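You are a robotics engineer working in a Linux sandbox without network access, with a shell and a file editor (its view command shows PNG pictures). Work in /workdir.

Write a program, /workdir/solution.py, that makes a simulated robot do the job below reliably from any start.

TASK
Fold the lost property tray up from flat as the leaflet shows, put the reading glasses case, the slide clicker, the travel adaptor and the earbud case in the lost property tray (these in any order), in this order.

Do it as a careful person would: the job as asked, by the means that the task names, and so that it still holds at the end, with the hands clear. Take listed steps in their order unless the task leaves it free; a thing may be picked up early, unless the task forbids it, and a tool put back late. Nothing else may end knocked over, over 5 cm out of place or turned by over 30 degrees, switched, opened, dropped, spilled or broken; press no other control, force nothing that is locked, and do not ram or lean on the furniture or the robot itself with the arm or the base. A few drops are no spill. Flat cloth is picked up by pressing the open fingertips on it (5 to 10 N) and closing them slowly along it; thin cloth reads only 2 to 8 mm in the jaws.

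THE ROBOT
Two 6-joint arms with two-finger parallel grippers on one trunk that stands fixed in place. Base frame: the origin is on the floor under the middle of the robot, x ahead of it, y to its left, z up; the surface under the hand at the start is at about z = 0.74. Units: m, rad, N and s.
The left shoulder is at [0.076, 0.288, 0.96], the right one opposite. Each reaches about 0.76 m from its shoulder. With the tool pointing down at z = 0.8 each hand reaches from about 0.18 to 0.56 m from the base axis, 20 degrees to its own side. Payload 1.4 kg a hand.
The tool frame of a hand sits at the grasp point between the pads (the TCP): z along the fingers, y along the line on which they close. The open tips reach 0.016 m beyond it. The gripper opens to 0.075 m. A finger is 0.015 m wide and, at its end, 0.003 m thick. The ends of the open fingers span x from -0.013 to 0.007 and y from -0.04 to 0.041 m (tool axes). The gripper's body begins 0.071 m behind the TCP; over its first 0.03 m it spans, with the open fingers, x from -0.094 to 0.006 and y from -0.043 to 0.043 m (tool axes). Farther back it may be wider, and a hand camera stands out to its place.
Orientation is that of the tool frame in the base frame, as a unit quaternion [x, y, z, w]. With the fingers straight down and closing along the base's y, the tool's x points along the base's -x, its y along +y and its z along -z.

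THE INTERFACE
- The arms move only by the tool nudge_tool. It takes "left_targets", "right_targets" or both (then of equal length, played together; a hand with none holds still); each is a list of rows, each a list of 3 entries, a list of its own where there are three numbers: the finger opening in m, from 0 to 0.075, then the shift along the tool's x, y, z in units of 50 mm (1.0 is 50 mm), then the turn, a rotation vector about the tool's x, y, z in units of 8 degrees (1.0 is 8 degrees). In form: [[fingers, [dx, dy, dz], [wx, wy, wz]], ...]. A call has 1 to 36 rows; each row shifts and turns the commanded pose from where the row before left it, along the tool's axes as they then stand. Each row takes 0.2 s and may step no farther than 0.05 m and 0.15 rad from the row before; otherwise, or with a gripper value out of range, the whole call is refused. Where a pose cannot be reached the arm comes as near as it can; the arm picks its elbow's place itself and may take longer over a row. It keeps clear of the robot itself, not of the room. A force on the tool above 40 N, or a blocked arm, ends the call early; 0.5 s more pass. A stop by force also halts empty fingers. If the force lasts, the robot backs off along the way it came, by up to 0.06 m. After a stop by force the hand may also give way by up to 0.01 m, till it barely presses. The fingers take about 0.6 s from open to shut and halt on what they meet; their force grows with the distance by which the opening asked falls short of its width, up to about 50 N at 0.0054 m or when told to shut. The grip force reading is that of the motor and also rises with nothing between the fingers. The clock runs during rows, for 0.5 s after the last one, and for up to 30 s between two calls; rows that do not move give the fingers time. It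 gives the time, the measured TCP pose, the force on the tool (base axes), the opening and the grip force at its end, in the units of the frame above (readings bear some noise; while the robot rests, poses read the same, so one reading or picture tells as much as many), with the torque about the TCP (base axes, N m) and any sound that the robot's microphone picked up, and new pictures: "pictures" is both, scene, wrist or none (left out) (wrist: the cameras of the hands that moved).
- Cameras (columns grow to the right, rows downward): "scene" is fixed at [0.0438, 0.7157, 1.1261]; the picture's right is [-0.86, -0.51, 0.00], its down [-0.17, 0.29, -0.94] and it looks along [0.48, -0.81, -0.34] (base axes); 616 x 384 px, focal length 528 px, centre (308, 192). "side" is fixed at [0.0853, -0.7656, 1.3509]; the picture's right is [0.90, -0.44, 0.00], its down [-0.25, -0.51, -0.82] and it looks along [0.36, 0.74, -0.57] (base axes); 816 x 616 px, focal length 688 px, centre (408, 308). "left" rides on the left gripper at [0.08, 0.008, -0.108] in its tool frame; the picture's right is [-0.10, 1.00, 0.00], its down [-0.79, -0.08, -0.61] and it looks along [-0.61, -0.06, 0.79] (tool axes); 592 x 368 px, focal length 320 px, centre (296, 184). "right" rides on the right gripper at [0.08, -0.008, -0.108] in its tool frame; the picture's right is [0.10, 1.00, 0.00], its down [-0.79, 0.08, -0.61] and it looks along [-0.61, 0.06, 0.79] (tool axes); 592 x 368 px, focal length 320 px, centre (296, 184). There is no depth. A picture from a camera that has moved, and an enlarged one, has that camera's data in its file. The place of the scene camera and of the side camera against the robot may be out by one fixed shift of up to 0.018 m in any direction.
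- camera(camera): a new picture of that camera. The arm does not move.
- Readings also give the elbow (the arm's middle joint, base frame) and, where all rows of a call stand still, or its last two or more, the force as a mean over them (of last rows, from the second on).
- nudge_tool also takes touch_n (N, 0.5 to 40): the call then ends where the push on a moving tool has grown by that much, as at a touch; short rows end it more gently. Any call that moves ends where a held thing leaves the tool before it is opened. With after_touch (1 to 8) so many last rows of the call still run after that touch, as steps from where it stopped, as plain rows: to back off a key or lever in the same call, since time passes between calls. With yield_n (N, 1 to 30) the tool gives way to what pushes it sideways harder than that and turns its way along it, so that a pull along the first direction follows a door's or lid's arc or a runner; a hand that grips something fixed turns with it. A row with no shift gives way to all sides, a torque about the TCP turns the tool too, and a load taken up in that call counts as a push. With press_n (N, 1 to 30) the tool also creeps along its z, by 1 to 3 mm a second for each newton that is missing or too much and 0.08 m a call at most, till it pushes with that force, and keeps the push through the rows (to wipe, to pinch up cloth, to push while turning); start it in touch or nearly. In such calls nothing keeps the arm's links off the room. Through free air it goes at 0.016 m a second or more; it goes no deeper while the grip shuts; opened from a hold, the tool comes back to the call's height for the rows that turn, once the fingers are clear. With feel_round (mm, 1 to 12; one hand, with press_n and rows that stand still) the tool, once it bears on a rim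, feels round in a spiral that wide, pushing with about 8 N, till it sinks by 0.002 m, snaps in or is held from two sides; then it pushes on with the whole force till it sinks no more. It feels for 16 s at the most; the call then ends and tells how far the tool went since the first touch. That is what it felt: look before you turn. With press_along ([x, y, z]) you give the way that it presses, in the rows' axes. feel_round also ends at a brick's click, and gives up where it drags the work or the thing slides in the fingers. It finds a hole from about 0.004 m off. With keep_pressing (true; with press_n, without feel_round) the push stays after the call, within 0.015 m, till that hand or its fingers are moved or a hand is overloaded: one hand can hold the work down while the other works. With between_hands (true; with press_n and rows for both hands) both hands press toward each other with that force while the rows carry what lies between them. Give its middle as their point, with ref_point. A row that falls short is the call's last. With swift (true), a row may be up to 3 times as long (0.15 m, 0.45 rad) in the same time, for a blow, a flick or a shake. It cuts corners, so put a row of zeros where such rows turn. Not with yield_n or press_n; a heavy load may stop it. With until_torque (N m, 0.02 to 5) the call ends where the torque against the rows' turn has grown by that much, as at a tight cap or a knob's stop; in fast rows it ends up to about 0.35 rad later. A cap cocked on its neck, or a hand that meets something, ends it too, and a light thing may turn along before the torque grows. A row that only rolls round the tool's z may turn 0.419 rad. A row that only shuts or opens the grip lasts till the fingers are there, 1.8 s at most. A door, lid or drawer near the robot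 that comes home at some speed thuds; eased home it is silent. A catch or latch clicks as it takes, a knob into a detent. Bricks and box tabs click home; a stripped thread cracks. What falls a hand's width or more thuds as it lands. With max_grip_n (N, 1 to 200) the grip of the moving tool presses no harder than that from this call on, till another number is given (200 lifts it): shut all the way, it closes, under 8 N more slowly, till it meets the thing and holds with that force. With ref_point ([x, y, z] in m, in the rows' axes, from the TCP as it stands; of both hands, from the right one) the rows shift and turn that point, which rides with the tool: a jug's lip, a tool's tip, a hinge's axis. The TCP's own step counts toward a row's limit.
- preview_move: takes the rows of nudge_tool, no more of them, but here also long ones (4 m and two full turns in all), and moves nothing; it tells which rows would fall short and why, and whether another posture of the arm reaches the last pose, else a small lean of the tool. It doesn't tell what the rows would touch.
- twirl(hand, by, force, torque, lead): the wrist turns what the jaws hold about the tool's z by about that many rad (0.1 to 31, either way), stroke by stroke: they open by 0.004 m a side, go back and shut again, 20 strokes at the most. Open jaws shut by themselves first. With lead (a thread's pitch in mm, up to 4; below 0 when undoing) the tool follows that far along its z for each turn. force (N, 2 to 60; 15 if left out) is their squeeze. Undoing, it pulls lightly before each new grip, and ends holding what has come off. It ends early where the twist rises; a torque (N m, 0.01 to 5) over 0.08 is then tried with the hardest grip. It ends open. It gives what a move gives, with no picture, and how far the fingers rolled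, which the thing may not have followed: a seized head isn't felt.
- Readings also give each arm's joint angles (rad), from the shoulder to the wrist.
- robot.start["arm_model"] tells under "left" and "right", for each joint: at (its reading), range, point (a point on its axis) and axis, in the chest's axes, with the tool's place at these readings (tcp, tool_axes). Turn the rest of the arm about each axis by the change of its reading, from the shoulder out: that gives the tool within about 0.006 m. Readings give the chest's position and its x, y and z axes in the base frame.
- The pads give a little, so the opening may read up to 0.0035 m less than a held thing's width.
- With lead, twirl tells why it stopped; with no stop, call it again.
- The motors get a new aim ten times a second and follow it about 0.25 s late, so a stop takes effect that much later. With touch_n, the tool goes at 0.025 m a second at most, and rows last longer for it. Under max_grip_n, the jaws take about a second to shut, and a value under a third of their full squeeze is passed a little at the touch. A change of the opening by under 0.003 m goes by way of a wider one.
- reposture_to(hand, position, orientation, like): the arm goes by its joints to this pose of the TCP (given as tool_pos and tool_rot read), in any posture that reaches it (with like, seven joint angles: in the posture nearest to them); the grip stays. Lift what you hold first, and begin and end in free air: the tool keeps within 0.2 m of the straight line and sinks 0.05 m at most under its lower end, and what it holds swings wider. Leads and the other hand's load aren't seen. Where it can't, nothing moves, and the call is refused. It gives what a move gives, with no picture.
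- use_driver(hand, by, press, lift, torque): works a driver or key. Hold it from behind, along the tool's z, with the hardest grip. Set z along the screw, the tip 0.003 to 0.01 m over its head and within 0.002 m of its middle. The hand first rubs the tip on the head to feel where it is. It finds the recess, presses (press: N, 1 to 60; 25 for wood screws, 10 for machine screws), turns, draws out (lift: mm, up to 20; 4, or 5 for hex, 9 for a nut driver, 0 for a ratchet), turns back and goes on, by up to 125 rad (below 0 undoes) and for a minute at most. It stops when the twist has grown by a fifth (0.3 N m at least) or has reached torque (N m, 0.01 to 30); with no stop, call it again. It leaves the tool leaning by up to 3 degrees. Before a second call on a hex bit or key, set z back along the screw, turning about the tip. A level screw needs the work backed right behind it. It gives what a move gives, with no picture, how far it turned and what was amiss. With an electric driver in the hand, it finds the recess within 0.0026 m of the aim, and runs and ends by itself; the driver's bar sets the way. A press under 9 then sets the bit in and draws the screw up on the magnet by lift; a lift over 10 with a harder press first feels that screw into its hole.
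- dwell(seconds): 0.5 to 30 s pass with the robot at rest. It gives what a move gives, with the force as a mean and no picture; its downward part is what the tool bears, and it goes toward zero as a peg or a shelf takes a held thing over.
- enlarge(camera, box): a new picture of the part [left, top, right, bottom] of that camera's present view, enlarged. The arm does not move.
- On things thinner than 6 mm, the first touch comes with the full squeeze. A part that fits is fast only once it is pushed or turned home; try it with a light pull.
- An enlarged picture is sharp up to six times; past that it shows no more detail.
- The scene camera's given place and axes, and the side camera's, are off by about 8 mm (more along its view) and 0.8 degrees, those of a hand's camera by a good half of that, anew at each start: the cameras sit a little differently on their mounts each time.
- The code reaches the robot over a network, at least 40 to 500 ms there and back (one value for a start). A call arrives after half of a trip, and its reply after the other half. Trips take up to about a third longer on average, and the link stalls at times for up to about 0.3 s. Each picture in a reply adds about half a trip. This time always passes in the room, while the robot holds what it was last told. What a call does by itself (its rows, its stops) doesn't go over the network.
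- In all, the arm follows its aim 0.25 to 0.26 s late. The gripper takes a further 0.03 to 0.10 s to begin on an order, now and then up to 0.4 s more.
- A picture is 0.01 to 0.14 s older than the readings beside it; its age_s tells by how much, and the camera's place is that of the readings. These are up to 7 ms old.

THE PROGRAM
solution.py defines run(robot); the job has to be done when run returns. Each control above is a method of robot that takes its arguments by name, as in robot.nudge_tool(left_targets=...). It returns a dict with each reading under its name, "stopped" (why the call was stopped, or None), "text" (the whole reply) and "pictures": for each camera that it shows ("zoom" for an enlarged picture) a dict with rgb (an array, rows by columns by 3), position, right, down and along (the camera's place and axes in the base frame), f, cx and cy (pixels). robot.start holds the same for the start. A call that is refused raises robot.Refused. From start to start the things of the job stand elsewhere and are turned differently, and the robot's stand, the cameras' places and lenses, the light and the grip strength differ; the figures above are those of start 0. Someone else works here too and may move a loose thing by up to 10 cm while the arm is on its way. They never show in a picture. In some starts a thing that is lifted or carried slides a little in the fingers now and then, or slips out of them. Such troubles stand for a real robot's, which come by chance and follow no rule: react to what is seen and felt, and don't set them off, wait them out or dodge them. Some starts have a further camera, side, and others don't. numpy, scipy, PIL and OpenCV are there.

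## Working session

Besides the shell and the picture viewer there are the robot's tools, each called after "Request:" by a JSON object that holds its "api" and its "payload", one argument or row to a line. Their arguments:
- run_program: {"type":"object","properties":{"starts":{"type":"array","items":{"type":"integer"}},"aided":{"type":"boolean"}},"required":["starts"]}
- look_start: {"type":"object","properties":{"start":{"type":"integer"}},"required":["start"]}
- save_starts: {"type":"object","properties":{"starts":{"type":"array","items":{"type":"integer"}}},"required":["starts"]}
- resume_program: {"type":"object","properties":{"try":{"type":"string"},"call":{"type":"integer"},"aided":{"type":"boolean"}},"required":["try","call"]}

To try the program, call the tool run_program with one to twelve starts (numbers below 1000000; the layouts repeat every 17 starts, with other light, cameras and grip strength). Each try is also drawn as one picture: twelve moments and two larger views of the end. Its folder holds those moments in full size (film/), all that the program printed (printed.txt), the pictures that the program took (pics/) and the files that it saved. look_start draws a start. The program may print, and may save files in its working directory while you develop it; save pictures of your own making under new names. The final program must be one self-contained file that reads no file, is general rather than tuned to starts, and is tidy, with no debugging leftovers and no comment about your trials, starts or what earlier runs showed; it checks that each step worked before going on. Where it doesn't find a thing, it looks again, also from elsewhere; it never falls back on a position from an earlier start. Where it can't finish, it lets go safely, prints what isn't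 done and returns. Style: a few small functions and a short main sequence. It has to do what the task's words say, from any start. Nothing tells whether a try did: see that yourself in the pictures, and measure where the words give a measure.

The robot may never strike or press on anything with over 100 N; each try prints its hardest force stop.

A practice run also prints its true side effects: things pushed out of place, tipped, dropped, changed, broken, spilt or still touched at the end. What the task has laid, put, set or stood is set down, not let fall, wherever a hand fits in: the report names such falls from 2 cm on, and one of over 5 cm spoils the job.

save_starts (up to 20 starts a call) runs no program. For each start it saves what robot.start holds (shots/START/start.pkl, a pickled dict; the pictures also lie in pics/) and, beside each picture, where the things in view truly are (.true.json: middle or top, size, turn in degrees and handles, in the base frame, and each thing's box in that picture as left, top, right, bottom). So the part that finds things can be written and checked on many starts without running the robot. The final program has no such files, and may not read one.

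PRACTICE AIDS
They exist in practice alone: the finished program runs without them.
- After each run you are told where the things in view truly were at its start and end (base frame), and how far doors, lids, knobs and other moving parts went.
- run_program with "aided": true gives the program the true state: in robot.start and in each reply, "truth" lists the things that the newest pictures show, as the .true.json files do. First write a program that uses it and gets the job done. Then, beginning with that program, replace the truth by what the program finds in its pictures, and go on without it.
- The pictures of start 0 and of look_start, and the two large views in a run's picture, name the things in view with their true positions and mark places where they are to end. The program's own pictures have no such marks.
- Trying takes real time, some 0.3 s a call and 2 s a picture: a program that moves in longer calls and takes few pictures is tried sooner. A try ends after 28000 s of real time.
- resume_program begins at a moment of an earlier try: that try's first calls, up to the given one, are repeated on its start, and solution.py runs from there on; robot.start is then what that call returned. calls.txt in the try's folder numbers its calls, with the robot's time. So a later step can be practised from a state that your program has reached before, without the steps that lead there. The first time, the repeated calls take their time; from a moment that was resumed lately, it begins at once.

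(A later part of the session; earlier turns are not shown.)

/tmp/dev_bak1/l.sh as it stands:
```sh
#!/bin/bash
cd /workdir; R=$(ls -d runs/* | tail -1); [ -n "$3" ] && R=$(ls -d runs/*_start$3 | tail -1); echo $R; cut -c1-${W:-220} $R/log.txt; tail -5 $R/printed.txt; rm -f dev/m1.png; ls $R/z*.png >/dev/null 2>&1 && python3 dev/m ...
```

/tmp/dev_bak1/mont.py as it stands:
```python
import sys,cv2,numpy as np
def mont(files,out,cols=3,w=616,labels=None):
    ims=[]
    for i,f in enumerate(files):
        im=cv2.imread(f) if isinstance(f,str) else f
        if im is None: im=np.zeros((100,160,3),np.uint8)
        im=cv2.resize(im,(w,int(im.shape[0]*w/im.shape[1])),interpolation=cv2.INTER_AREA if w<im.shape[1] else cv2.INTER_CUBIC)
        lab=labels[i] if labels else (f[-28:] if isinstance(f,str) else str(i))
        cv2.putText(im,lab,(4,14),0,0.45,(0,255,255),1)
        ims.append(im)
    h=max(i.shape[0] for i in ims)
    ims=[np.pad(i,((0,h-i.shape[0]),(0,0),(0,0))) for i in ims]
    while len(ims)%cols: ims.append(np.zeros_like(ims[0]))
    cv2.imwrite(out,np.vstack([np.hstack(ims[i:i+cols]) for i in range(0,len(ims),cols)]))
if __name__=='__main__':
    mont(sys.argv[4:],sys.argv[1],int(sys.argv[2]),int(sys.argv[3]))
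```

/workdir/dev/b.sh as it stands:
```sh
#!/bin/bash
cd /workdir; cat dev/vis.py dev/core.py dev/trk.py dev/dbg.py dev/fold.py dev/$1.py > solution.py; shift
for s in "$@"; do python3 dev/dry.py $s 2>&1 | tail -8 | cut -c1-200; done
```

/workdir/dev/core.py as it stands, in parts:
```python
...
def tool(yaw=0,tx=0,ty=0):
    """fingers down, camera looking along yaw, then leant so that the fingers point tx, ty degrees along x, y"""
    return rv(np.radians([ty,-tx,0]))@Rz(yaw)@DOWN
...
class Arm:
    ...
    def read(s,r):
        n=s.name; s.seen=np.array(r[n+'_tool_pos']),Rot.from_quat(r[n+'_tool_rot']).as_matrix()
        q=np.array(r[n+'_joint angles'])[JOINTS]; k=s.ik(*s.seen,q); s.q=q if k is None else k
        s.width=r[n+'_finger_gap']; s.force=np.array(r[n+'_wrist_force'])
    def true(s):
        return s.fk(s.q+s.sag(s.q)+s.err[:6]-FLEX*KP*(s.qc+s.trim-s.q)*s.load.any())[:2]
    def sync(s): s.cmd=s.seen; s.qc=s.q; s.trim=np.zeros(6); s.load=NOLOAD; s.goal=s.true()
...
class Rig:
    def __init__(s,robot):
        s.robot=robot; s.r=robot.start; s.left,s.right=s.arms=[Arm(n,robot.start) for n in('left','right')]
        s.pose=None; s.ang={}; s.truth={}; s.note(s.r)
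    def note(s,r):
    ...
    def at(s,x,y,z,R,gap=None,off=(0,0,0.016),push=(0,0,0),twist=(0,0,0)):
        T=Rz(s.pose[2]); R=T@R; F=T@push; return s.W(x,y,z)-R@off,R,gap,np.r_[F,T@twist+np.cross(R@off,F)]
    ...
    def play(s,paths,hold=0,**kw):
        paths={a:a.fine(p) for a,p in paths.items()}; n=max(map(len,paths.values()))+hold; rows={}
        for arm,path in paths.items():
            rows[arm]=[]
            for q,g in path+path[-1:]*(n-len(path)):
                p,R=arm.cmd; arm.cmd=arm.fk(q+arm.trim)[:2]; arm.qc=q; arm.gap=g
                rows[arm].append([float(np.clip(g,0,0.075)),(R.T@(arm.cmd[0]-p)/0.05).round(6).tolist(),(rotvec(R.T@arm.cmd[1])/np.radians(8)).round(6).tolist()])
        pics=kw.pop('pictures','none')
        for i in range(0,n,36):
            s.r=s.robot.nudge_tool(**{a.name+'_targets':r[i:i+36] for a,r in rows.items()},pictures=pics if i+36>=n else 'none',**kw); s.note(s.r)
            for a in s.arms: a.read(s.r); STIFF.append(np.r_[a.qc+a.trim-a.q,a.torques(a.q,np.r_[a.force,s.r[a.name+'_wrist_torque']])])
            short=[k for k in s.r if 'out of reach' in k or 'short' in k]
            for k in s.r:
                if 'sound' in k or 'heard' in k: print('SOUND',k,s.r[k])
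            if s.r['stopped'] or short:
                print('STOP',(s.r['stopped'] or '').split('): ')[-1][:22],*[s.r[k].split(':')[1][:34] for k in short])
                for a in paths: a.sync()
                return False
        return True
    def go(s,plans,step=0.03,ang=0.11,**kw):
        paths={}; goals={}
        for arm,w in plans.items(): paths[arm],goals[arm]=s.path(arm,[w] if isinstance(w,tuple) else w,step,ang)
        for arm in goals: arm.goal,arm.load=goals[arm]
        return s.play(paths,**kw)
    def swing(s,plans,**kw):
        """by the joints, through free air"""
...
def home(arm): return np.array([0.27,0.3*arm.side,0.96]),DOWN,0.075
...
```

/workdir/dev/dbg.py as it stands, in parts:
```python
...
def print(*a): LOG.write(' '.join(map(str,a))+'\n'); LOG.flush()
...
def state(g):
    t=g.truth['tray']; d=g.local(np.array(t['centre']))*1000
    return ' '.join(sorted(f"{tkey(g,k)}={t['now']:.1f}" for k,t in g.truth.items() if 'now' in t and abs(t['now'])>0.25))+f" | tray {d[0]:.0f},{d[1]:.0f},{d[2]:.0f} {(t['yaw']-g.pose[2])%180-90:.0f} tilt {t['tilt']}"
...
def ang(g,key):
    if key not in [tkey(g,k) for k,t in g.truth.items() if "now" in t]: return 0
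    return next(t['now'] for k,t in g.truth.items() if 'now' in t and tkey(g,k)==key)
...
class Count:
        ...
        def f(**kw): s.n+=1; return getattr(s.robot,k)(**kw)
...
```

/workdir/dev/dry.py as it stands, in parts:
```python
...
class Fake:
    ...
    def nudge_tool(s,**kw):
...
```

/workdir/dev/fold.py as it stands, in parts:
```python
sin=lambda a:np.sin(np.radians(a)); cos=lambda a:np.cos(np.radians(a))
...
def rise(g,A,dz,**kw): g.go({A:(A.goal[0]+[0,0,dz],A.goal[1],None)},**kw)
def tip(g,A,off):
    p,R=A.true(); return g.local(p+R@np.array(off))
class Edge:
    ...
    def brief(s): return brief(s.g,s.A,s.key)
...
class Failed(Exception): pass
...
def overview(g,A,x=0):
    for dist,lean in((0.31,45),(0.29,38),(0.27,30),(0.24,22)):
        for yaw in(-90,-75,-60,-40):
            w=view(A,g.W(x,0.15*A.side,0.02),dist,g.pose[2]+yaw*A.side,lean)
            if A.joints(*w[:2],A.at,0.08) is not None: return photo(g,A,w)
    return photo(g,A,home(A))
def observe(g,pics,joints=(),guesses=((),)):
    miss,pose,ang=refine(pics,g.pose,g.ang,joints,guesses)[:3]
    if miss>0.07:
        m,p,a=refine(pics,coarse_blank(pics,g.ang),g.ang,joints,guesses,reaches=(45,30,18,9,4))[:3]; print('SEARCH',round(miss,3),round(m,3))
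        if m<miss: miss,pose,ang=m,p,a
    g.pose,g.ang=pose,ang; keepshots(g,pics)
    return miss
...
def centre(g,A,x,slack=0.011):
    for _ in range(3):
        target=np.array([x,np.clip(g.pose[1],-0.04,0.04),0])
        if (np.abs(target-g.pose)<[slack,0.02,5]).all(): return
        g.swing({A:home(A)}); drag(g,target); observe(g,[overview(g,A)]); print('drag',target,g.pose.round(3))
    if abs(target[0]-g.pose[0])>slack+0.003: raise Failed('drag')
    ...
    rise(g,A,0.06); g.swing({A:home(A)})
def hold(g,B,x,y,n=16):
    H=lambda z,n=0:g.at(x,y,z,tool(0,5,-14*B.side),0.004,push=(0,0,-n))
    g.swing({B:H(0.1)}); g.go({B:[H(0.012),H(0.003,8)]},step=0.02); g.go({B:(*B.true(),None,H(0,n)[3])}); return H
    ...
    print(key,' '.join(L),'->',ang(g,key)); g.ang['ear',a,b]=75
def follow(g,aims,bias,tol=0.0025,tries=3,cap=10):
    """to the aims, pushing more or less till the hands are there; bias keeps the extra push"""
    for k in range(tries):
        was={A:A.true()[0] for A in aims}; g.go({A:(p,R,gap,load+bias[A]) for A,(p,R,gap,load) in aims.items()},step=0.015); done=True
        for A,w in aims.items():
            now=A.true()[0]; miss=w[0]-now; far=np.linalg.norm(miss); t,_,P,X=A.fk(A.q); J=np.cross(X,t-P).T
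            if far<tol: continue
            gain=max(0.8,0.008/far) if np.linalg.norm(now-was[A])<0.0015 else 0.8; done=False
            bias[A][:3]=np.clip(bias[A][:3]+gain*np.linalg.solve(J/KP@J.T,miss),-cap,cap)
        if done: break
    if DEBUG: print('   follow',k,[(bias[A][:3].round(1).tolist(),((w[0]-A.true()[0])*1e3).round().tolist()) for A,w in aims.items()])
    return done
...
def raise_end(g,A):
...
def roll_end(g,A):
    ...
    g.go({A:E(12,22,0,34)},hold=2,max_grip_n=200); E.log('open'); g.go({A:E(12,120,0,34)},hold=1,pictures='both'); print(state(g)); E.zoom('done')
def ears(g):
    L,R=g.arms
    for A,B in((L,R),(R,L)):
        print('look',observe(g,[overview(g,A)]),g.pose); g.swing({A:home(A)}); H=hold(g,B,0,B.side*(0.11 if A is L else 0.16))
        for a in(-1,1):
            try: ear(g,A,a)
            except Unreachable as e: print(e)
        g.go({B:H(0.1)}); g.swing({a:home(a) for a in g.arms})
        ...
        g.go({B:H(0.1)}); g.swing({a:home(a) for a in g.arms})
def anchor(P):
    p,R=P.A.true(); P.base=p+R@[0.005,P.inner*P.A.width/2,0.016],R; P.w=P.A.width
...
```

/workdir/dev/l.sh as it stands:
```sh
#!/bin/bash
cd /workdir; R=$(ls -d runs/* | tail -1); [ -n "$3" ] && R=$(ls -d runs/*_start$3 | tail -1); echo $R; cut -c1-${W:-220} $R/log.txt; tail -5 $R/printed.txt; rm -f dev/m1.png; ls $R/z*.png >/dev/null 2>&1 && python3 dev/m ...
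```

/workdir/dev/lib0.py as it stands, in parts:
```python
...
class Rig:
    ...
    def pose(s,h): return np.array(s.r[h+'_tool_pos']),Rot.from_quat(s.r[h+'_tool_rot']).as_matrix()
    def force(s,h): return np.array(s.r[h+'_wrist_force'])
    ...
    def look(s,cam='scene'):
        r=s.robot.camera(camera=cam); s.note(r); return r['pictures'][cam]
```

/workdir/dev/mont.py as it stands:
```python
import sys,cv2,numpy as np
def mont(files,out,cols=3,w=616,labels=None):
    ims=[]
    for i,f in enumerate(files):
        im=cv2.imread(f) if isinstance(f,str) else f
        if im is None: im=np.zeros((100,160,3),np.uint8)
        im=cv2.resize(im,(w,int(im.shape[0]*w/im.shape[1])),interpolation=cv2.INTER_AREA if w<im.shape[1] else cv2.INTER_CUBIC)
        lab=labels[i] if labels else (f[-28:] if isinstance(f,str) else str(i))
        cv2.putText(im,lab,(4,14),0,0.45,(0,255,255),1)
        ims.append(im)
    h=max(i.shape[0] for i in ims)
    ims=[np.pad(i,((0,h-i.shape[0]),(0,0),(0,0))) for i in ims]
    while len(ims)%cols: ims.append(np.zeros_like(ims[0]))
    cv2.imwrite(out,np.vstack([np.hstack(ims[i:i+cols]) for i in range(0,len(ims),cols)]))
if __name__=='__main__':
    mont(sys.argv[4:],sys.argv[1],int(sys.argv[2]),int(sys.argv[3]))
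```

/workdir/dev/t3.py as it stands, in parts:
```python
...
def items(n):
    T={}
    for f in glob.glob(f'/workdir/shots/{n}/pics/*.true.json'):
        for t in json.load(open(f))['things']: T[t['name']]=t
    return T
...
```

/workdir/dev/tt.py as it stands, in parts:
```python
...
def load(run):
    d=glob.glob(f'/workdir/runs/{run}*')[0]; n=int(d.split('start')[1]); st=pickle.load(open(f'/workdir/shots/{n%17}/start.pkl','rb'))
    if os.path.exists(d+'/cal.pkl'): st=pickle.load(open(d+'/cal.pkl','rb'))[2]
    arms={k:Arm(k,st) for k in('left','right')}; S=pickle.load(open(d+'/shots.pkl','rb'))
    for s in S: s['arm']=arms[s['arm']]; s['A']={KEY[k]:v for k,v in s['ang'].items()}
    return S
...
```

Request:
{"api": "run_program", "payload": {
  "starts": [4],
  "aided": true
}}

```text
start 4: the program ran to its end; ended at 675 s after 438 calls; force stops 1, the hardest at 40 N; side effects: none; picture: runs/050_start4/film.png
truly, at the start (base frame, m): lost property tray middle [0.401, -0.001, 0.741], turned 97.0 degrees; reading glasses case middle [0.439, 0.33, 0.756], turned -54.0 degrees; lost property tray inside top [0.397, -0.002, 0.743], turned 97.0 degrees; slide clicker middle [0.426, -0.485, 0.75], turned 120.0 degrees; travel adaptor middle [0.309, -0.352, 0.759], turned -102.0 degrees; earbud case middle [0.292, 0.314, 0.752], turned 23.0 degrees; lost property tray right back ear middle [0.282, 0.14, 0.741], turned to 0.0 degrees (shut 90.0, open 0.0); lost property tray right outer wall middle [0.384, 0.148, 0.741], turned to 0.0 degrees (shut 90.0, open 0.0); lost property tray right wall top middle [0.38, 0.177, 0.741], turned to 0.0 degrees (shut 90.0, open 0.0); lost property tray right inner wall middle [0.377, 0.207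, 0.741], turned to 0.0 degrees (shut 90.0, open 0.0); lost property tray back wall middle [0.299, -0.013, 0.741], turned to 0.0 degrees (shut 90.0, open 0.0); lost property tray right front ear middle [0.485, 0.164, 0.741], turned to 0.0 degrees (shut 90.0, open 0.0); lost property tray left back ear middle [0.318, -0.166, 0.741], turned to 0.0 degrees (shut 90.0, open 0.0); lost property tray front wall middle [0.504, 0.011, 0.741], turned to 0.0 degrees (shut 90.0, open 0.0); lost property tray left wall top middle [0.422, -0.18, 0.741], turned to 0.0 degrees (shut 90.0, open 0.0); lost property tray left outer wall middle [0.419, -0.15, 0.741], turned to 0.0 degrees (shut 90.0, open 0.0)
truly, at the end (base frame, m): lost property tray middle [0.375, -0.053, 0.742], turned 80.0 degrees; reading glasses case middle [0.439, 0.33, 0.756], turned -54.0 degrees; lost property tray inside top [0.371, -0.052, 0.743], turned 80.0 degrees; slide clicker middle [0.426, -0.485, 0.75], turned 120.0 degrees; travel adaptor middle [0.309, -0.352, 0.759], turned -102.0 degrees; earbud case middle [0.292, 0.314, 0.752], turned 23.0 degrees; lost property tray left back ear middle [0.266, -0.191, 0.766], turned to -0.5 degrees (shut 90.0, open 0.0); lost property tray left inner wall middle [0.339, -0.259, 0.747], turned to 8.1 degrees (shut 90.0, open 0.0); lost property tray left wall top middle [0.344, -0.23, 0.742], turned to 2.4 degrees (shut 90.0, open 0.0); lost property tray left outer wall middle [0.349, -0.201, 0.742], turned to -0.0 degrees (shut 90.0, open 0.0); lost property tray left front ear middle [0.438, -0.221, 0.763], turned to -6.6 degrees (shut 90.0, open 0.0); lost property tray right inner wall middle [0.411, 0.152, 0.749], turned to 11.1 degrees (shut 90.0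, open 0.0); lost property tray right back ear middle [0.347, 0.086, 0.774], turned to 69.6 degrees (shut 90.0, open 0.0); lost property tray right wall top middle [0.406, 0.124, 0.742], turned to 3.9 degrees (shut 90.0, open 0.0); lost property tray right outer wall middle [0.401, 0.095, 0.742], turned to 0.2 degrees (shut 90.0, open 0.0); lost property tray back wall middle [0.293, -0.039, 0.767], turned to 76.0 degrees (shut 90.0, open 0.0)
truly, parts that move: lost property tray right back ear turns from 90 (shut) to 0 (open) degrees: 0 at the start, -7.4 to 137.5 on the way, 69.6 at the end; lost property tray right outer wall turns from 90 (shut) to 0 (open) degrees: 0 at the start, -0.2 to 1.4 on the way, 0.2 at the end; lost property tray right wall top turns from 90 (shut) to 0 (open) degrees: 0 at the start, 0 to 16.4 on the way, 3.9 at the end; lost property tray right inner wall turns from 90 (shut) to 0 (open) degrees: 0 at the start, 0 to 30.5 on the way, 11.1 at the end; lost property tray back wall turns from 90 (shut) to 0 (open) degrees: 0 at the start, 0 to 141 on the way, 76 at the end; lost property tray right front ear turns from 90 (shut) to 0 (open) degrees: 0 at the start, -18.7 to 0.2 on the way, -6.5 at the end; lost property tray left back ear turns from 90 (shut) to 0 (open) degrees: 0 at the start, -7.5 to 0.3 on the way, -0.5 at the end; lost property tray front wall turns from 90 (shut) to 0 (open) degrees: 0 at the start, 0 to 146.7 on the way, 64.6 at the end
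```

```bash
cd /workdir; dev/l.sh 2 400 | grep -v '^e[NF]\|^i[LR]\|CKPT\|look' | uniq
```

```text
runs/050_start4
CAL [ 0.3924 -0.0028  7.0667] 1454 1627 0.2 [2, 2]
drag [ 0.395  -0.0028  0.    ] [ 0.396 -0.004  1.756]
  seen 15.8/10.1 miss 0.023 [0.394 0.002 1.301]  tray 11,1,2 -0
  seen 17.5/9.8 miss 0.015 [ 0.396 -0.008  1.057]  tray 10,1,2 -0
F 62 0/54/0 0/53/8 9/52/15 19/52/12 5/33/0
F 62 5/55/0 5/54/11 14/53/9 25/51/10 34/49/15 44/49/15 53/49/15 64/49/14 66/48/12
drag [ 0.387  -0.0087  0.    ] [ 0.386 -0.008  1.799]
F 62 29/49/3 29/44/11 37/44/9 47/44/9 58/43/15 68/42/12 79/42/10 90/40/12 92/40/11 c102/31/15 c142/3/48 147/3/48/9,12 84/2/42/31,22
F done 78.07250295616575
N 54 0/55/1 0/54/10 10/53/11 0/37/0
N 54 0/55/2 0/53/11 10/53/10 0/38/0
N 54 0/55/1 0/54/9 10/53/15 20/52/10 4/29/0
N 54 4/55/1 4/54/12 14/54/9 22/53/9 9/44/0 9/18/0
drag [ 0.408  -0.0107  0.    ] [ 0.401 -0.015 -2.268]
N 54 9/54/0 9/54/10 18/53/12 29/52/9 39/49/11 48/49/10 58/48/12 62/48/11
N 54 28/50/0 29/45/12 37/44/9 48/44/14 58/43/11 68/43/9 79/41/10 83/41/10 c94/28/8 c125/9/2 c135/2/25 141/2/60/-1,14 84/2/60/20,22
drag [ 0.408  -0.0143  0.    ] [ 0.39  -0.019 -1.146]
drag [ 0.408  -0.0187  0.    ] [ 0.408 -0.018 -0.458]
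N done 76.72923406920525
STOP the force on the tool 
SEARCH 0.132 0.065
F=64.5 N=76.1 eFL=-6.5 eFR=-6.7 eNL=69.9 eNR=-0.5 iL=10.1 iR=9.9 oR=0.5 tL=3.0 tR=3.4 | tray -2,10,2 3 tilt 0
SEARCH 0.072 0.071
 (73, 17) (71,18,41) g24 b(-2,-1) 1 4 11 | 64 76 -6 70
 clamp (70,20,40) g0 b(-2,-1) 1 4 11 | 64 76 -6 70
SEARCH 0.097 0.074
 (73, 17) (44,39,47) g24 b(-2,2) 0 2 8 | 64 76 -7 0
 clamp (45,38,46) g0 b(-2,2) 0 2 8 | 64 76 -7 0
```

```bash
cd /workdir; grep -A8 'N done' runs/050_start4/log.txt | cut -c1-200; grep -B1 -A3 '^iR' runs/050_start4/log.txt | head -3;  cp runs/050_start4/cal.pkl /tmp/; python3 - <<'E'
import pickle
S=pickle.load(open('/workdir/runs/050_start4/shots.pkl','rb')); print(len(S))
for i in range(len(S)-7,len(S)): print(i,S[i][1].round(3),{str(k):round(v) for k,v in S[i][2].items()})
E
```

```text
N done 76.72923406920525
CKPT walls 347
look 0.03029199927195195 [ 0.4088 -0.0149 -0.5071]
STOP the force on the tool 
eNL 12°/2mm/60N/(3,-2,-0) 75°/2mm/60N/(-4,1,1) 138°/2mm/60N/(8,-6,0) -> 70.0
eFL -7°/0mm/43N/(1,-0,-0) -7°/0mm/42N/(7,-2,-2) -7°/0mm/43N/(-3,2,0) -> -6.6
SEARCH 0.132 0.065
look 0.0652249234855922 [  0.3852  -0.0331 -13.9514]
eNR -0°/0mm/42N/(-1,0,1) -0°/0mm/43N/(-3,-3,0) -0°/0mm/44N/(-3,-6,0) -> -0.5
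  seen 15.8/10.1 miss 0.023 [0.394 0.002 1.301]  tray 11,1,2 -0
iR -0/62/10 -0/62/9 6/61/17 11/60/10 -1/43/0
iR -1/60/5 -1/59/10 4/59/9 10/58/9 16/54/9 27/53/9 31/53/10
39
32 [ 0.39  -0.019 -1.146] {"('inner', 1)": 14, "('inner', -1)": 17, "('wall', 1)": 78, "('ear', 1, 1)": -7, "('ear', 1, -1)": -6, "('wall', -1)": 31}
33 [ 0.408 -0.018 -0.458] {"('inner', 1)": 14, "('inner', -1)": 16, "('wall', 1)": 77, "('ear', 1, 1)": -7, "('ear', 1, -1)": -7, "('wall', -1)": 31}
34 [ 0.407 -0.018 -0.486] {"('inner', 1)": 15, "('inner', -1)": 17, "('wall', 1)": 77, "('ear', 1, 1)": -7, "('ear', 1, -1)": -7, "('wall', -1)": 77, "('ear', -1, 1)": -1, "('ear', -1, -1)": 0}
35 [ 0.409 -0.015 -0.507] {"('inner', 1)": 15, "('inner', -1)": 16, "('wall', 1)": 78, "('ear', 1, 1)": -7, "('ear', 1, -1)": -7, "('wall', -1)": 77, "('ear', -1, 1)": -1, "('ear', -1, -1)": -1}
36 [  0.385  -0.033 -13.951] {"('inner', 1)": 11, "('inner', -1)": 13, "('wall', 1)": 79, "('ear', 1, 1)": 75, "('ear', 1, -1)": -7, "('wall', -1)": 76, "('ear', -1, 1)": 76, "('ear', -1, -1)": 1}
37 [  0.38   -0.024 -10.299] {"('inner', 1)": 13, "('inner', -1)": 15, "('wall', 1)": 68, "('ear', 1, 1)": 75, "('ear', 1, -1)": 76, "('wall', -1)": 76, "('ear', -1, 1)": 76, "('ear', -1, -1)": 77}
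38 [ 0.372 -0.069 -9.87 ] {"('inner', 1)": 16, "('inner', -1)": 15, "('wall', 1)": 71, "('ear', 1, 1)": 76, "('ear', 1, -1)": 76, "('wall', -1)": 73, "('ear', -1, 1)": 75, "('ear', -1, -1)": 77}
```

View /workdir/runs/050_start4/film.png

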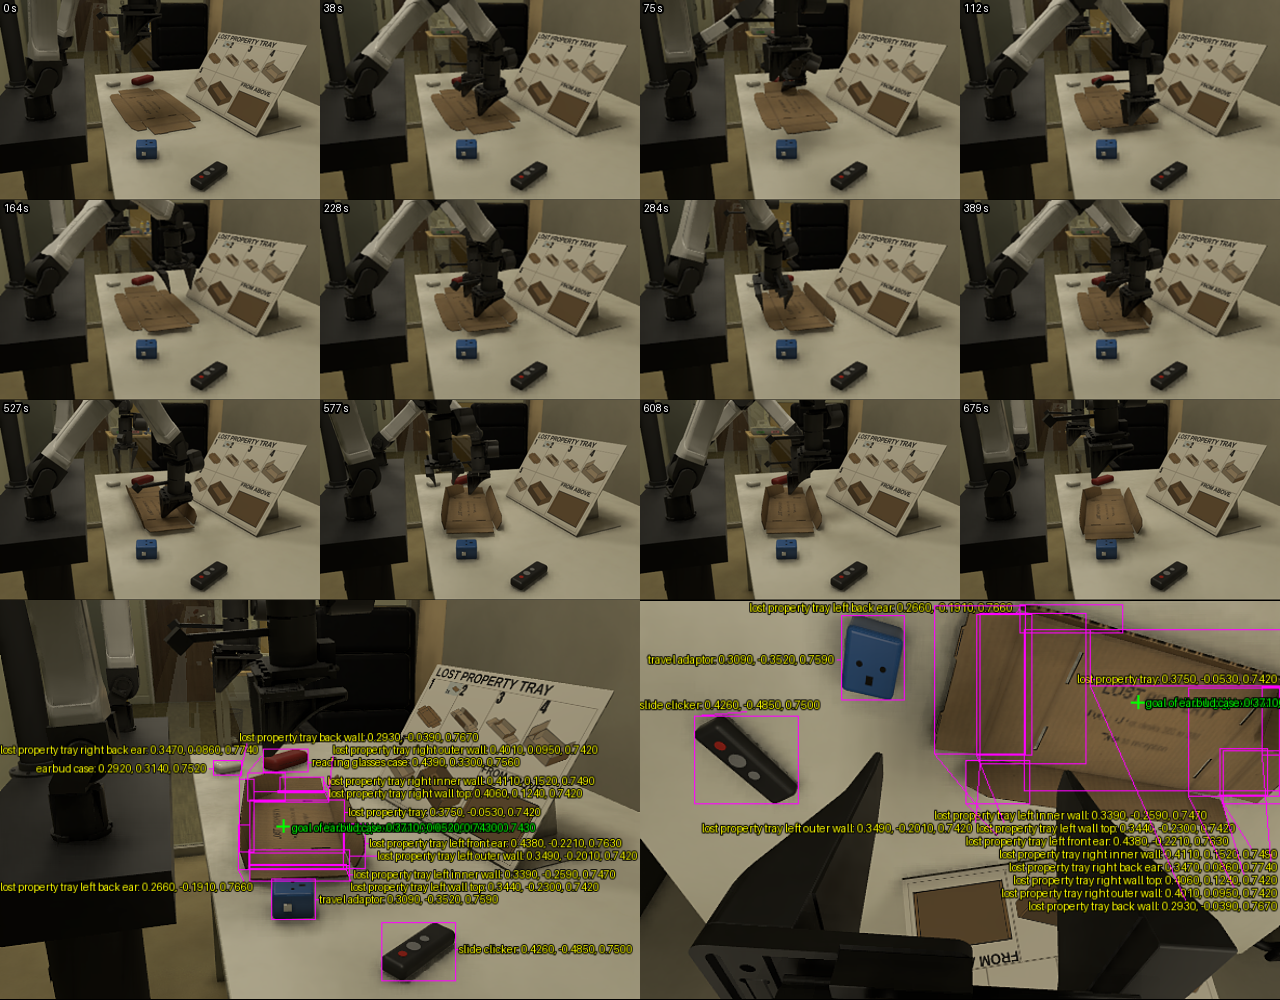

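```bash
cd /workdir; python3 - <<'E'
s=open('dev/core.py').read()
s=s.replace("            s.r=s.robot.nudge_tool(","            before=[a.force.round().astype(int).tolist() for a in s.arms]\n            s.r=s.robot.nudge_tool(")
s=s.replace("[-1][:22],","[-1][:22],where(),before,(s.r['stopped'] or '')[:0]+s.r['text'][s.r['text'].find('row'):][:12],")
s=s.replace("                for a in paths: a.sync()\n","                for a in s.arms: a.sync()\n                s.stops+=1\n").replace("s.pose=None; s.ang={};","s.pose=None; s.stops=0; s.ang={};")
open('dev/core.py','w').write(s)
open('dev/dbg.py','a').write('''import inspect
def where(): return '<'.join(f'{f.function}:{f.lineno}' for f in inspect.stack()[2:] if f.function not in('go','swing','play','follow','run','<module>','run_path') and 'solution' in f.filename)[:40]
''')
s=open('dev/fold.py').read()
a=s.index('def hold'); b=s.index('def follow')
s=s[:a]+'''def hold(g,B,x,y,n):
    H=lambda z,n=0:g.at(x,y,z,tool(0,5,-14*B.side),0.004,push=(0,0,-n))
    g.swing({B:H(0.1)}); g.go({B:H(0.014)}); g.go({B:H(0.004,5)},step=0.005); f=B.force.round(); z=tip(g,B,(0,0,0.016))[2]
    ok=g.go({B:(*B.true(),None,H(0,n)[3])}); print('hold',round(z*1e3),f,B.force.round()); return ok
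def unhold(g,B):
    g.go({B:(*B.true(),None)}); rise(g,B,0.1); g.swing({a:home(a) for a in g.arms})
def ear(g,A,a,top=152):
    b=A.side; key='e'+('F' if a>0 else 'N')+('L' if b>0 else 'R'); w=max(g.ang['wall',a],50); l=0.055; start=g.ang.get(('ear',a,b),0)
    def P(phi,gap,z=0.03,out=0):
        yaw=b*(90-phi) if a<0 else -b*(90-phi)
        return g.at(a*(0.0765+out-l*sin(phi)),b*(0.12+l*cos(phi)),z,tool(np.clip(yaw*b,-100,78)*b),gap)
    out=0.038*cos(w)/sin(w); g.swing({A:P(start,0.05,0.12,out)}); phi=start+8
    ok=g.go({A:P(start,0.05,0.03,out)},hold=1) and g.go({A:P(phi,0,0.03,out/2)},hold=4) and 0.001<A.width<0.007; L=[brief(g,A,key)]
    if ok:
        g.go({A:[P(p,0) for p in np.linspace(phi,top,9)[1:]]},ang=0.13); L.append(brief(g,A,key)); phi=88; g.ang['ear',a,b]=75
        g.go({A:[P(p,0) for p in(130,110,88)]},ang=0.13)
    g.go({A:P(phi,0.03,0.03,out/2)},hold=1); g.go({A:P(phi,0.03,0.11)})
    print(key,' '.join(L),'->',ang(g,key)); return ok
'''+s[b:]
a=s.index('def ears('); b=s.index('def anchor')
s=s[:a]+'''def look(g,A,joints,guesses):
    miss=observe(g,[overview(g,A)],joints,guesses); g.swing({A:home(A)})
    print('look',round(miss,3),g.pose.round(3),[round(g.ang[j]) for j in joints],state(g).split('|')[1][:15])
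def ears(g):
    L,R=g.arms
    for A,B in((L,R),(R,L)):
        keys=[('ear',a,A.side) for a in(-1,1)]
        for _ in range(5):
            centre(g,A,0.405,0.02); look(g,A,keys,[(i,j) for i in(0,75) for j in(0,75)]); todo=[k for k in keys if g.ang[k]<62]
            if not todo: break
            stops=g.stops; hold(g,B,0,0.11*B.side,13)
            for k in todo:
                if g.stops>stops or not ear(g,A,k[1]): break
            unhold(g,B)
        else: raise Failed('ears')
def ends(g):
    L,R=g.arms
    for A,B in((L,R),(R,L)):
        keys=[(k,A.side) for k in('outer','top','inner')]
        look(g,A,keys,[(0,0,10)]); hold(g,B,0,0.085*B.side,15)
        try: raise_end(g,A) and roll_end(g,A)
        except Unreachable as e: print(e)
        unhold(g,B); look(g,A,keys,[(0,0,10),(45,0,15),(45,40,45),(90,90,90)]); print(state(g))
'''+s[b:]
open('dev/fold.py','w').write(s)
E
dev/b.sh e30 4
```

```text
dry done 1 7 t
iR 0/60/0 0/0/0
iR 0/60/0 0/0/0
  seen 9.0/0.0 miss 0.010 [ 0.395 -0.005  0.   ]  tray 6,4,1 7 t
right hand cannot reach [ 0.419 -0.123  0.438]
```

Request:
{"api": "run_program", "payload": {
  "starts": [4],
  "aided": true
}}

```text
start 4: the program ran to its end; ended at 791 s after 519 calls; force stops 1, the hardest at 40 N; side effects: none; picture: runs/051_start4/film.png
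truly, at the start (base frame, m): lost property tray middle [0.401, -0.001, 0.741], turned 97.0 degrees; reading glasses case middle [0.439, 0.33, 0.756], turned -54.0 degrees; lost property tray inside top [0.397, -0.002, 0.743], turned 97.0 degrees; slide clicker middle [0.426, -0.485, 0.75], turned 120.0 degrees; travel adaptor middle [0.309, -0.352, 0.759], turned -102.0 degrees; earbud case middle [0.292, 0.314, 0.752], turned 23.0 degrees; lost property tray right back ear middle [0.282, 0.14, 0.741], turned to 0.0 degrees (shut 90.0, open 0.0); lost property tray right outer wall middle [0.384, 0.148, 0.741], turned to 0.0 degrees (shut 90.0, open 0.0); lost property tray right wall top middle [0.38, 0.177, 0.741], turned to 0.0 degrees (shut 90.0, open 0.0); lost property tray right inner wall middle [0.377, 0.207, 0.741], turned to 0.0 degrees (shut 90.0, open 0.0); lost property tray back wall middle [0.299, -0.013, 0.741], turned to 0.0 degrees (shut 90.0, open 0.0); lost property tray right front ear middle [0.485, 0.164, 0.741], turned to 0.0 degrees (shut 90.0, open 0.0); lost property tray left back ear middle [0.318, -0.166, 0.741], turned to 0.0 degrees (shut 90.0, open 0.0); lost property tray front wall middle [0.504, 0.011, 0.741], turned to 0.0 degrees (shut 90.0, open 0.0); lost property tray left wall top middle [0.422, -0.18, 0.741], turned to 0.0 degrees (shut 90.0, open 0.0); lost property tray left outer wall middle [0.419, -0.15, 0.741], turned to 0.0 degrees (shut 90.0, open 0.0)
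truly, at the end (base frame, m): lost property tray middle [0.417, 0.087, 0.741], turned 88.0 degrees; reading glasses case middle [0.432, 0.335, 0.756], turned -60.0 degrees; lost property tray inside top [0.413, 0.087, 0.743], turned 88.0 degrees; slide clicker middle [0.426, -0.485, 0.75], turned 120.0 degrees; travel adaptor middle [0.309, -0.352, 0.759], turned -102.0 degrees; earbud case middle [0.292, 0.314, 0.752], turned 23.0 degrees; lost property tray right back ear middle [0.362, 0.206, 0.781], turned to 95.7 degrees (shut 90.0, open 0.0); lost property tray right inner wall middle [0.423, 0.225, 0.811], turned to 25.5 degrees (shut 90.0, open 0.0); lost property tray right wall top middle [0.423, 0.242, 0.787], turned to 50.8 degrees (shut 90.0, open 0.0); lost property tray right outer wall middle [0.423, 0.227, 0.763], turned to 52.3 degrees (shut 90.0, open 0.0); lost property tray right front ear middle [0.483, 0.203, 0.781], turned to 92.6 degrees (shut 90.0, open 0.0); lost property tray back wall middle [0.327, 0.09, 0.764], turned to 59.3 degrees (shut 90.0, open 0.0); lost property tray left inner wall middle [0.41, -0.111, 0.779], turned to 26.9 degrees (shut 90.0, open 0.0); lost property tray left wall top middle [0.411, -0.09, 0.759], turned to 0.9 degrees (shut 90.0, open 0.0); lost property tray left back ear middle [0.352, -0.039, 0.78], turned to 75.0 degrees (shut 90.0, open 0.0); lost property tray left outer wall middle [0.412, -0.062, 0.75], turned to 18.1 degrees (shut 90.0, open 0.0)
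truly, parts that move: lost property tray right back ear turns from 90 (shut) to 0 (open) degrees: 0 at the start, -4.7 to 169.9 on the way, 95.7 at the end; lost property tray right outer wall turns from 90 (shut) to 0 (open) degrees: 0 at the start, -0.8 to 113.5 on the way, 52.3 at the end; lost property tray right wall top turns from 90 (shut) to 0 (open) degrees: 0 at the start, -0.3 to 95.6 on the way, 50.8 at the end; lost property tray right inner wall turns from 90 (shut) to 0 (open) degrees: 0 at the start, -0.9 to 50.6 on the way, 25.5 at the end; lost property tray back wall turns from 90 (shut) to 0 (open) degrees: 0 at the start, 0 to 137.9 on the way, 59.3 at the end; lost property tray right front ear turns from 90 (shut) to 0 (open) degrees: 0 at the start, -8.6 to 169.7 on the way, 92.6 at the end; lost property tray left back ear turns from 90 (shut) to 0 (open) degrees: 0 at the start, -4.7 to 149 on the way, 75 at the end; lost property tray front wall turns from 90 (shut) to 0 (open) degrees: 0 at the start, 0 to 139.3 on the way, 57.7 at the end
```

```bash
cd /workdir; dev/l.sh 2 400 | grep -v '^i[LR]\|CKPT\|^[NF] [56]\|^drag' | uniq
```

```text
runs/051_start4
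CAL [ 0.3922 -0.0026  7.0861] 1450 1625 0.2 [2, 2]
F done 74.60251361303976
STOP the force on the tool  crease:459<pinch:448<wall:513 [[-2, 1, 10], [1, 0, 1]] row 2 (left 
N done 75.67952840330575
look 0.028 [ 0.404  0.007 -0.544] [-1, -1]  tray 7,-1,1 -0
hold 6 [-2. -2.  6.] [-1. -1. 14.]
eNL 15°/2mm/60N/(-1,-1,0) 151°/2mm/60N/(-1,-3,-2) -> 76.9
eFL 8°/2mm/60N/(3,0,1) 150°/2mm/60N/(-6,1,-1) -> 76.3
look 0.031 [ 0.404  0.01  -1.762] [74, 74]  tray 8,1,1 -0 
look 0.018 [ 0.402  0.009 -1.577] [0, 0]  tray 10,2,1 -0
hold 5 [-2. -0.  9.] [-5. -0. 17.]
eNR 10°/2mm/60N/(-1,-2,2) 149°/2mm/60N/(2,4,2) -> 76.0
eFR 10°/2mm/60N/(4,2,0) 152°/2mm/60N/(-3,1,0) -> 77.3
look 0.026 [ 0.403  0.011 -0.609] [0, 74]  tray 11,-0,1 -
hold 5 [-3.  0.  9.] [-2. -1. 15.]
eNR 76°/0mm/45N/(-1,-0,1) -> 75.9
look 0.019 [ 0.403  0.01  -0.63 ] [75, 74]  tray 11,-0,1 -
F=73.4 N=75.3 eFL=58.8 eFR=77.3 eNL=74.3 eNR=75.9 iL=10.8 iR=8.7 oL=0.9 oR=0.3 tL=1.5 tR=-0.8 | tray 11,-0,1 -0 tilt 0
look 0.023 [ 0.405  0.008 -0.899] [2, 0, 10]  tray 9,2,1 -0 
hold 5 [-0. -0.  7.] [-2.  0. 15.]
 (73, 17) (85,14,40) g24 b(2,2) 0 10 28 | 73 75 59 74
 clamp (76,21,40) g2 b(2,2) 0 14 35 | 73 75 59 74
 (-6, 72) (-9,84,-34) g2 b(0,4) 75 12 37 | 73 75 84 84
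 (37, 61) (45,60,-4) g2 b(1,-1) 29 14 51 | 73 75 76 77
 free (56,107,-4) g24 b(1,-1) 38 5 26 | 73 75 76 77
 (92, 38) (92,35,43) g48 b(-1,-2) 41 5 26 | 73 72 76 77
 (70, 43) (66,45,44) g48 b(-1,-2) 57 6 27 | 73 72 76 77
 (50, 45) (47,46,44) g48 b(-1,-2) 66 9 34 | 73 72 80 81
 (26, 41) (23,43,45) g48 b(-1,-2) 81 12 40 | 73 72 86 86
 (10, 40) (8,42,45) g48 b(-1,-2) 93 10 36 | 73 72 98 99
 (1, 39) (2,40,44) g48 b(-1,-2) 96 13 38 | 73 72 108 110
 (1, 38) (-2,46,27) g43 b(3,4) 99 21 48 | 73 72 117 119
 (1, 37) (-4,60,9) g37 b(4,4) 99 27 46 | 73 72 120 122
 (1, 24) (-13,62,7) g28 b(4,4) 99 30 45 | 73 72 122 124
 (1, 22) (-29,59,8) g17 b(-2,4) 107 36 30 | 73 72 146 147
 (1, 20) (-32,59,8) g9 b(-4,4) 109 39 28 | 73 72 147 147
 pinch (-34,58,8) g0 b(-4,4) 110 42 26 | 73 72 149 150
 press (-38,54,10) g0 b(-4,4) 114 63 11 | 73 72 160 160
 open (-29,47,10) g33 b(-4,4) 108 96 18 | 73 72 170 170
F=73.1 N=71.9 eFL=96.3 eFR=73.5 eNL=96.3 eNR=75.7 iL=25.6 iR=8.8 oL=65.2 tL=51.1 tR=-0.8 | tray 10,-2,1 -2 tilt 0
look 0.043 [ 0.405 -0.001 -3.233] [47, -7, 9]  tray 10,8,1 0 
F=73.1 N=59.1 eFL=96.2 eFR=73.5 eNL=96.3 eNR=75.7 iL=25.6 iR=8.8 oL=65.2 tL=51.1 tR=-0.8 | tray 10,8,1 0 tilt 0
SEARCH 0.103 0.135
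look 0.103 [ 0.402  0.001 -1.087] [-6, 2, 11]  tray 13,5,1 -2
hold 5 [-3.  0.  8.] [-4.  1. 18.]
 (73, 17) (74,19,41) g24 b(0,1) 8 6 18 | 58 59 74 75
 clamp (65,27,43) g2 b(0,1) 6 11 30 | 58 59 74 75
right hand cannot reach [ 0.4   -0.106  0.826]
SEARCH 0.127 0.278
look 0.127 [ 0.387  0.022 -6.186] [45, 0, 15]  tray 23,68,1 4
F=57.7 N=59.3 eFL=92.6 eFR=73.5 eNL=95.7 eNR=75.0 iL=25.5 iR=26.9 oL=52.3 oR=18.1 tL=50.8 tR=0.9 | tray 23,68,1 4 tilt 0
```

```bash
cd /workdir; ls; ls dev; wc -l dev/*.py; cat dev/b.sh dev/l.sh
```

```text
dev
pics
runs
shots
solution.py
start0
b.sh
cal1.py
cal2.py
calout.pkl
col.py
core.py
dbg.py
dims.py
dry.py
e1.py
e10.py
e11.py
e12.py
e13.py
e14.py
e15.py
e16.py
e17.py
e18.py
e19.py
e2.py
e20.py
e21.py
e22.py
e23.py
e24.py
e25.py
e26.py
e27.py
e28.py
e29.py
e3.py
e30.py
e4.py
e5.py
e6.py
e7.py
e8.py
e9.py
fold.py
kin.py
l.sh
lib0.py
m1.png
mont.py
reach.py
rect.py
summ.py
sv.py
t1.py
t2.py
t3.py
t4.py
t5.py
t6.py
t7.py
t8.py
t9.py
tips.py
top.py
trk.py
tt.py
vis.py
    14 dev/cal1.py
    35 dev/cal2.py
    24 dev/col.py
   207 dev/core.py
    59 dev/dbg.py
    14 dev/dims.py
    39 dev/dry.py
    24 dev/e1.py
    36 dev/e10.py
    23 dev/e11.py
    28 dev/e12.py
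    37 dev/e13.py
    31 dev/e14.py
    25 dev/e15.py
    45 dev/e16.py
    86 dev/e17.py
    20 dev/e18.py
   111 dev/e19.py
    20 dev/e2.py
     7 dev/e20.py
    13 dev/e21.py
    35 dev/e22.py
    27 dev/e23.py
    27 dev/e24.py
    20 dev/e25.py
    21 dev/e26.py
    23 dev/e27.py
     8 dev/e28.py
     9 dev/e29.py
    13 dev/e3.py
     9 dev/e30.py
    18 dev/e4.py
    17 dev/e5.py
    15 dev/e6.py
    18 dev/e7.py
    28 dev/e8.py
    29 dev/e9.py
   204 dev/fold.py
    23 dev/kin.py
    67 dev/lib0.py
    16 dev/mont.py
    13 dev/reach.py
    10 dev/rect.py
    10 dev/summ.py
     5 dev/sv.py
    11 dev/t1.py
    36 dev/t2.py
    28 dev/t3.py
    20 dev/t4.py
     9 dev/t5.py
     8 dev/t6.py
     9 dev/t7.py
     5 dev/t8.py
    18 dev/t9.py
    44 dev/tips.py
    16 dev/top.py
    22 dev/trk.py
    15 dev/tt.py
   125 dev/vis.py
  1929 total
#!/bin/bash
cd /workdir; cat dev/vis.py dev/core.py dev/trk.py dev/dbg.py dev/fold.py dev/$1.py > solution.py; shift
for s in "$@"; do python3 dev/dry.py $s 2>&1 | tail -8 | cut -c1-200; done
#!/bin/bash
cd /workdir; R=$(ls -d runs/* | tail -1); [ -n "$3" ] && R=$(ls -d runs/*_start$3 | tail -1); echo $R; cut -c1-${W:-220} $R/log.txt; tail -5 $R/printed.txt; rm -f dev/m1.png; ls $R/z*.png >/dev/null 2>&1 && python3 dev/mont.py dev/m1.png ${1:-4} ${2:-400} $R/z*.png
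```

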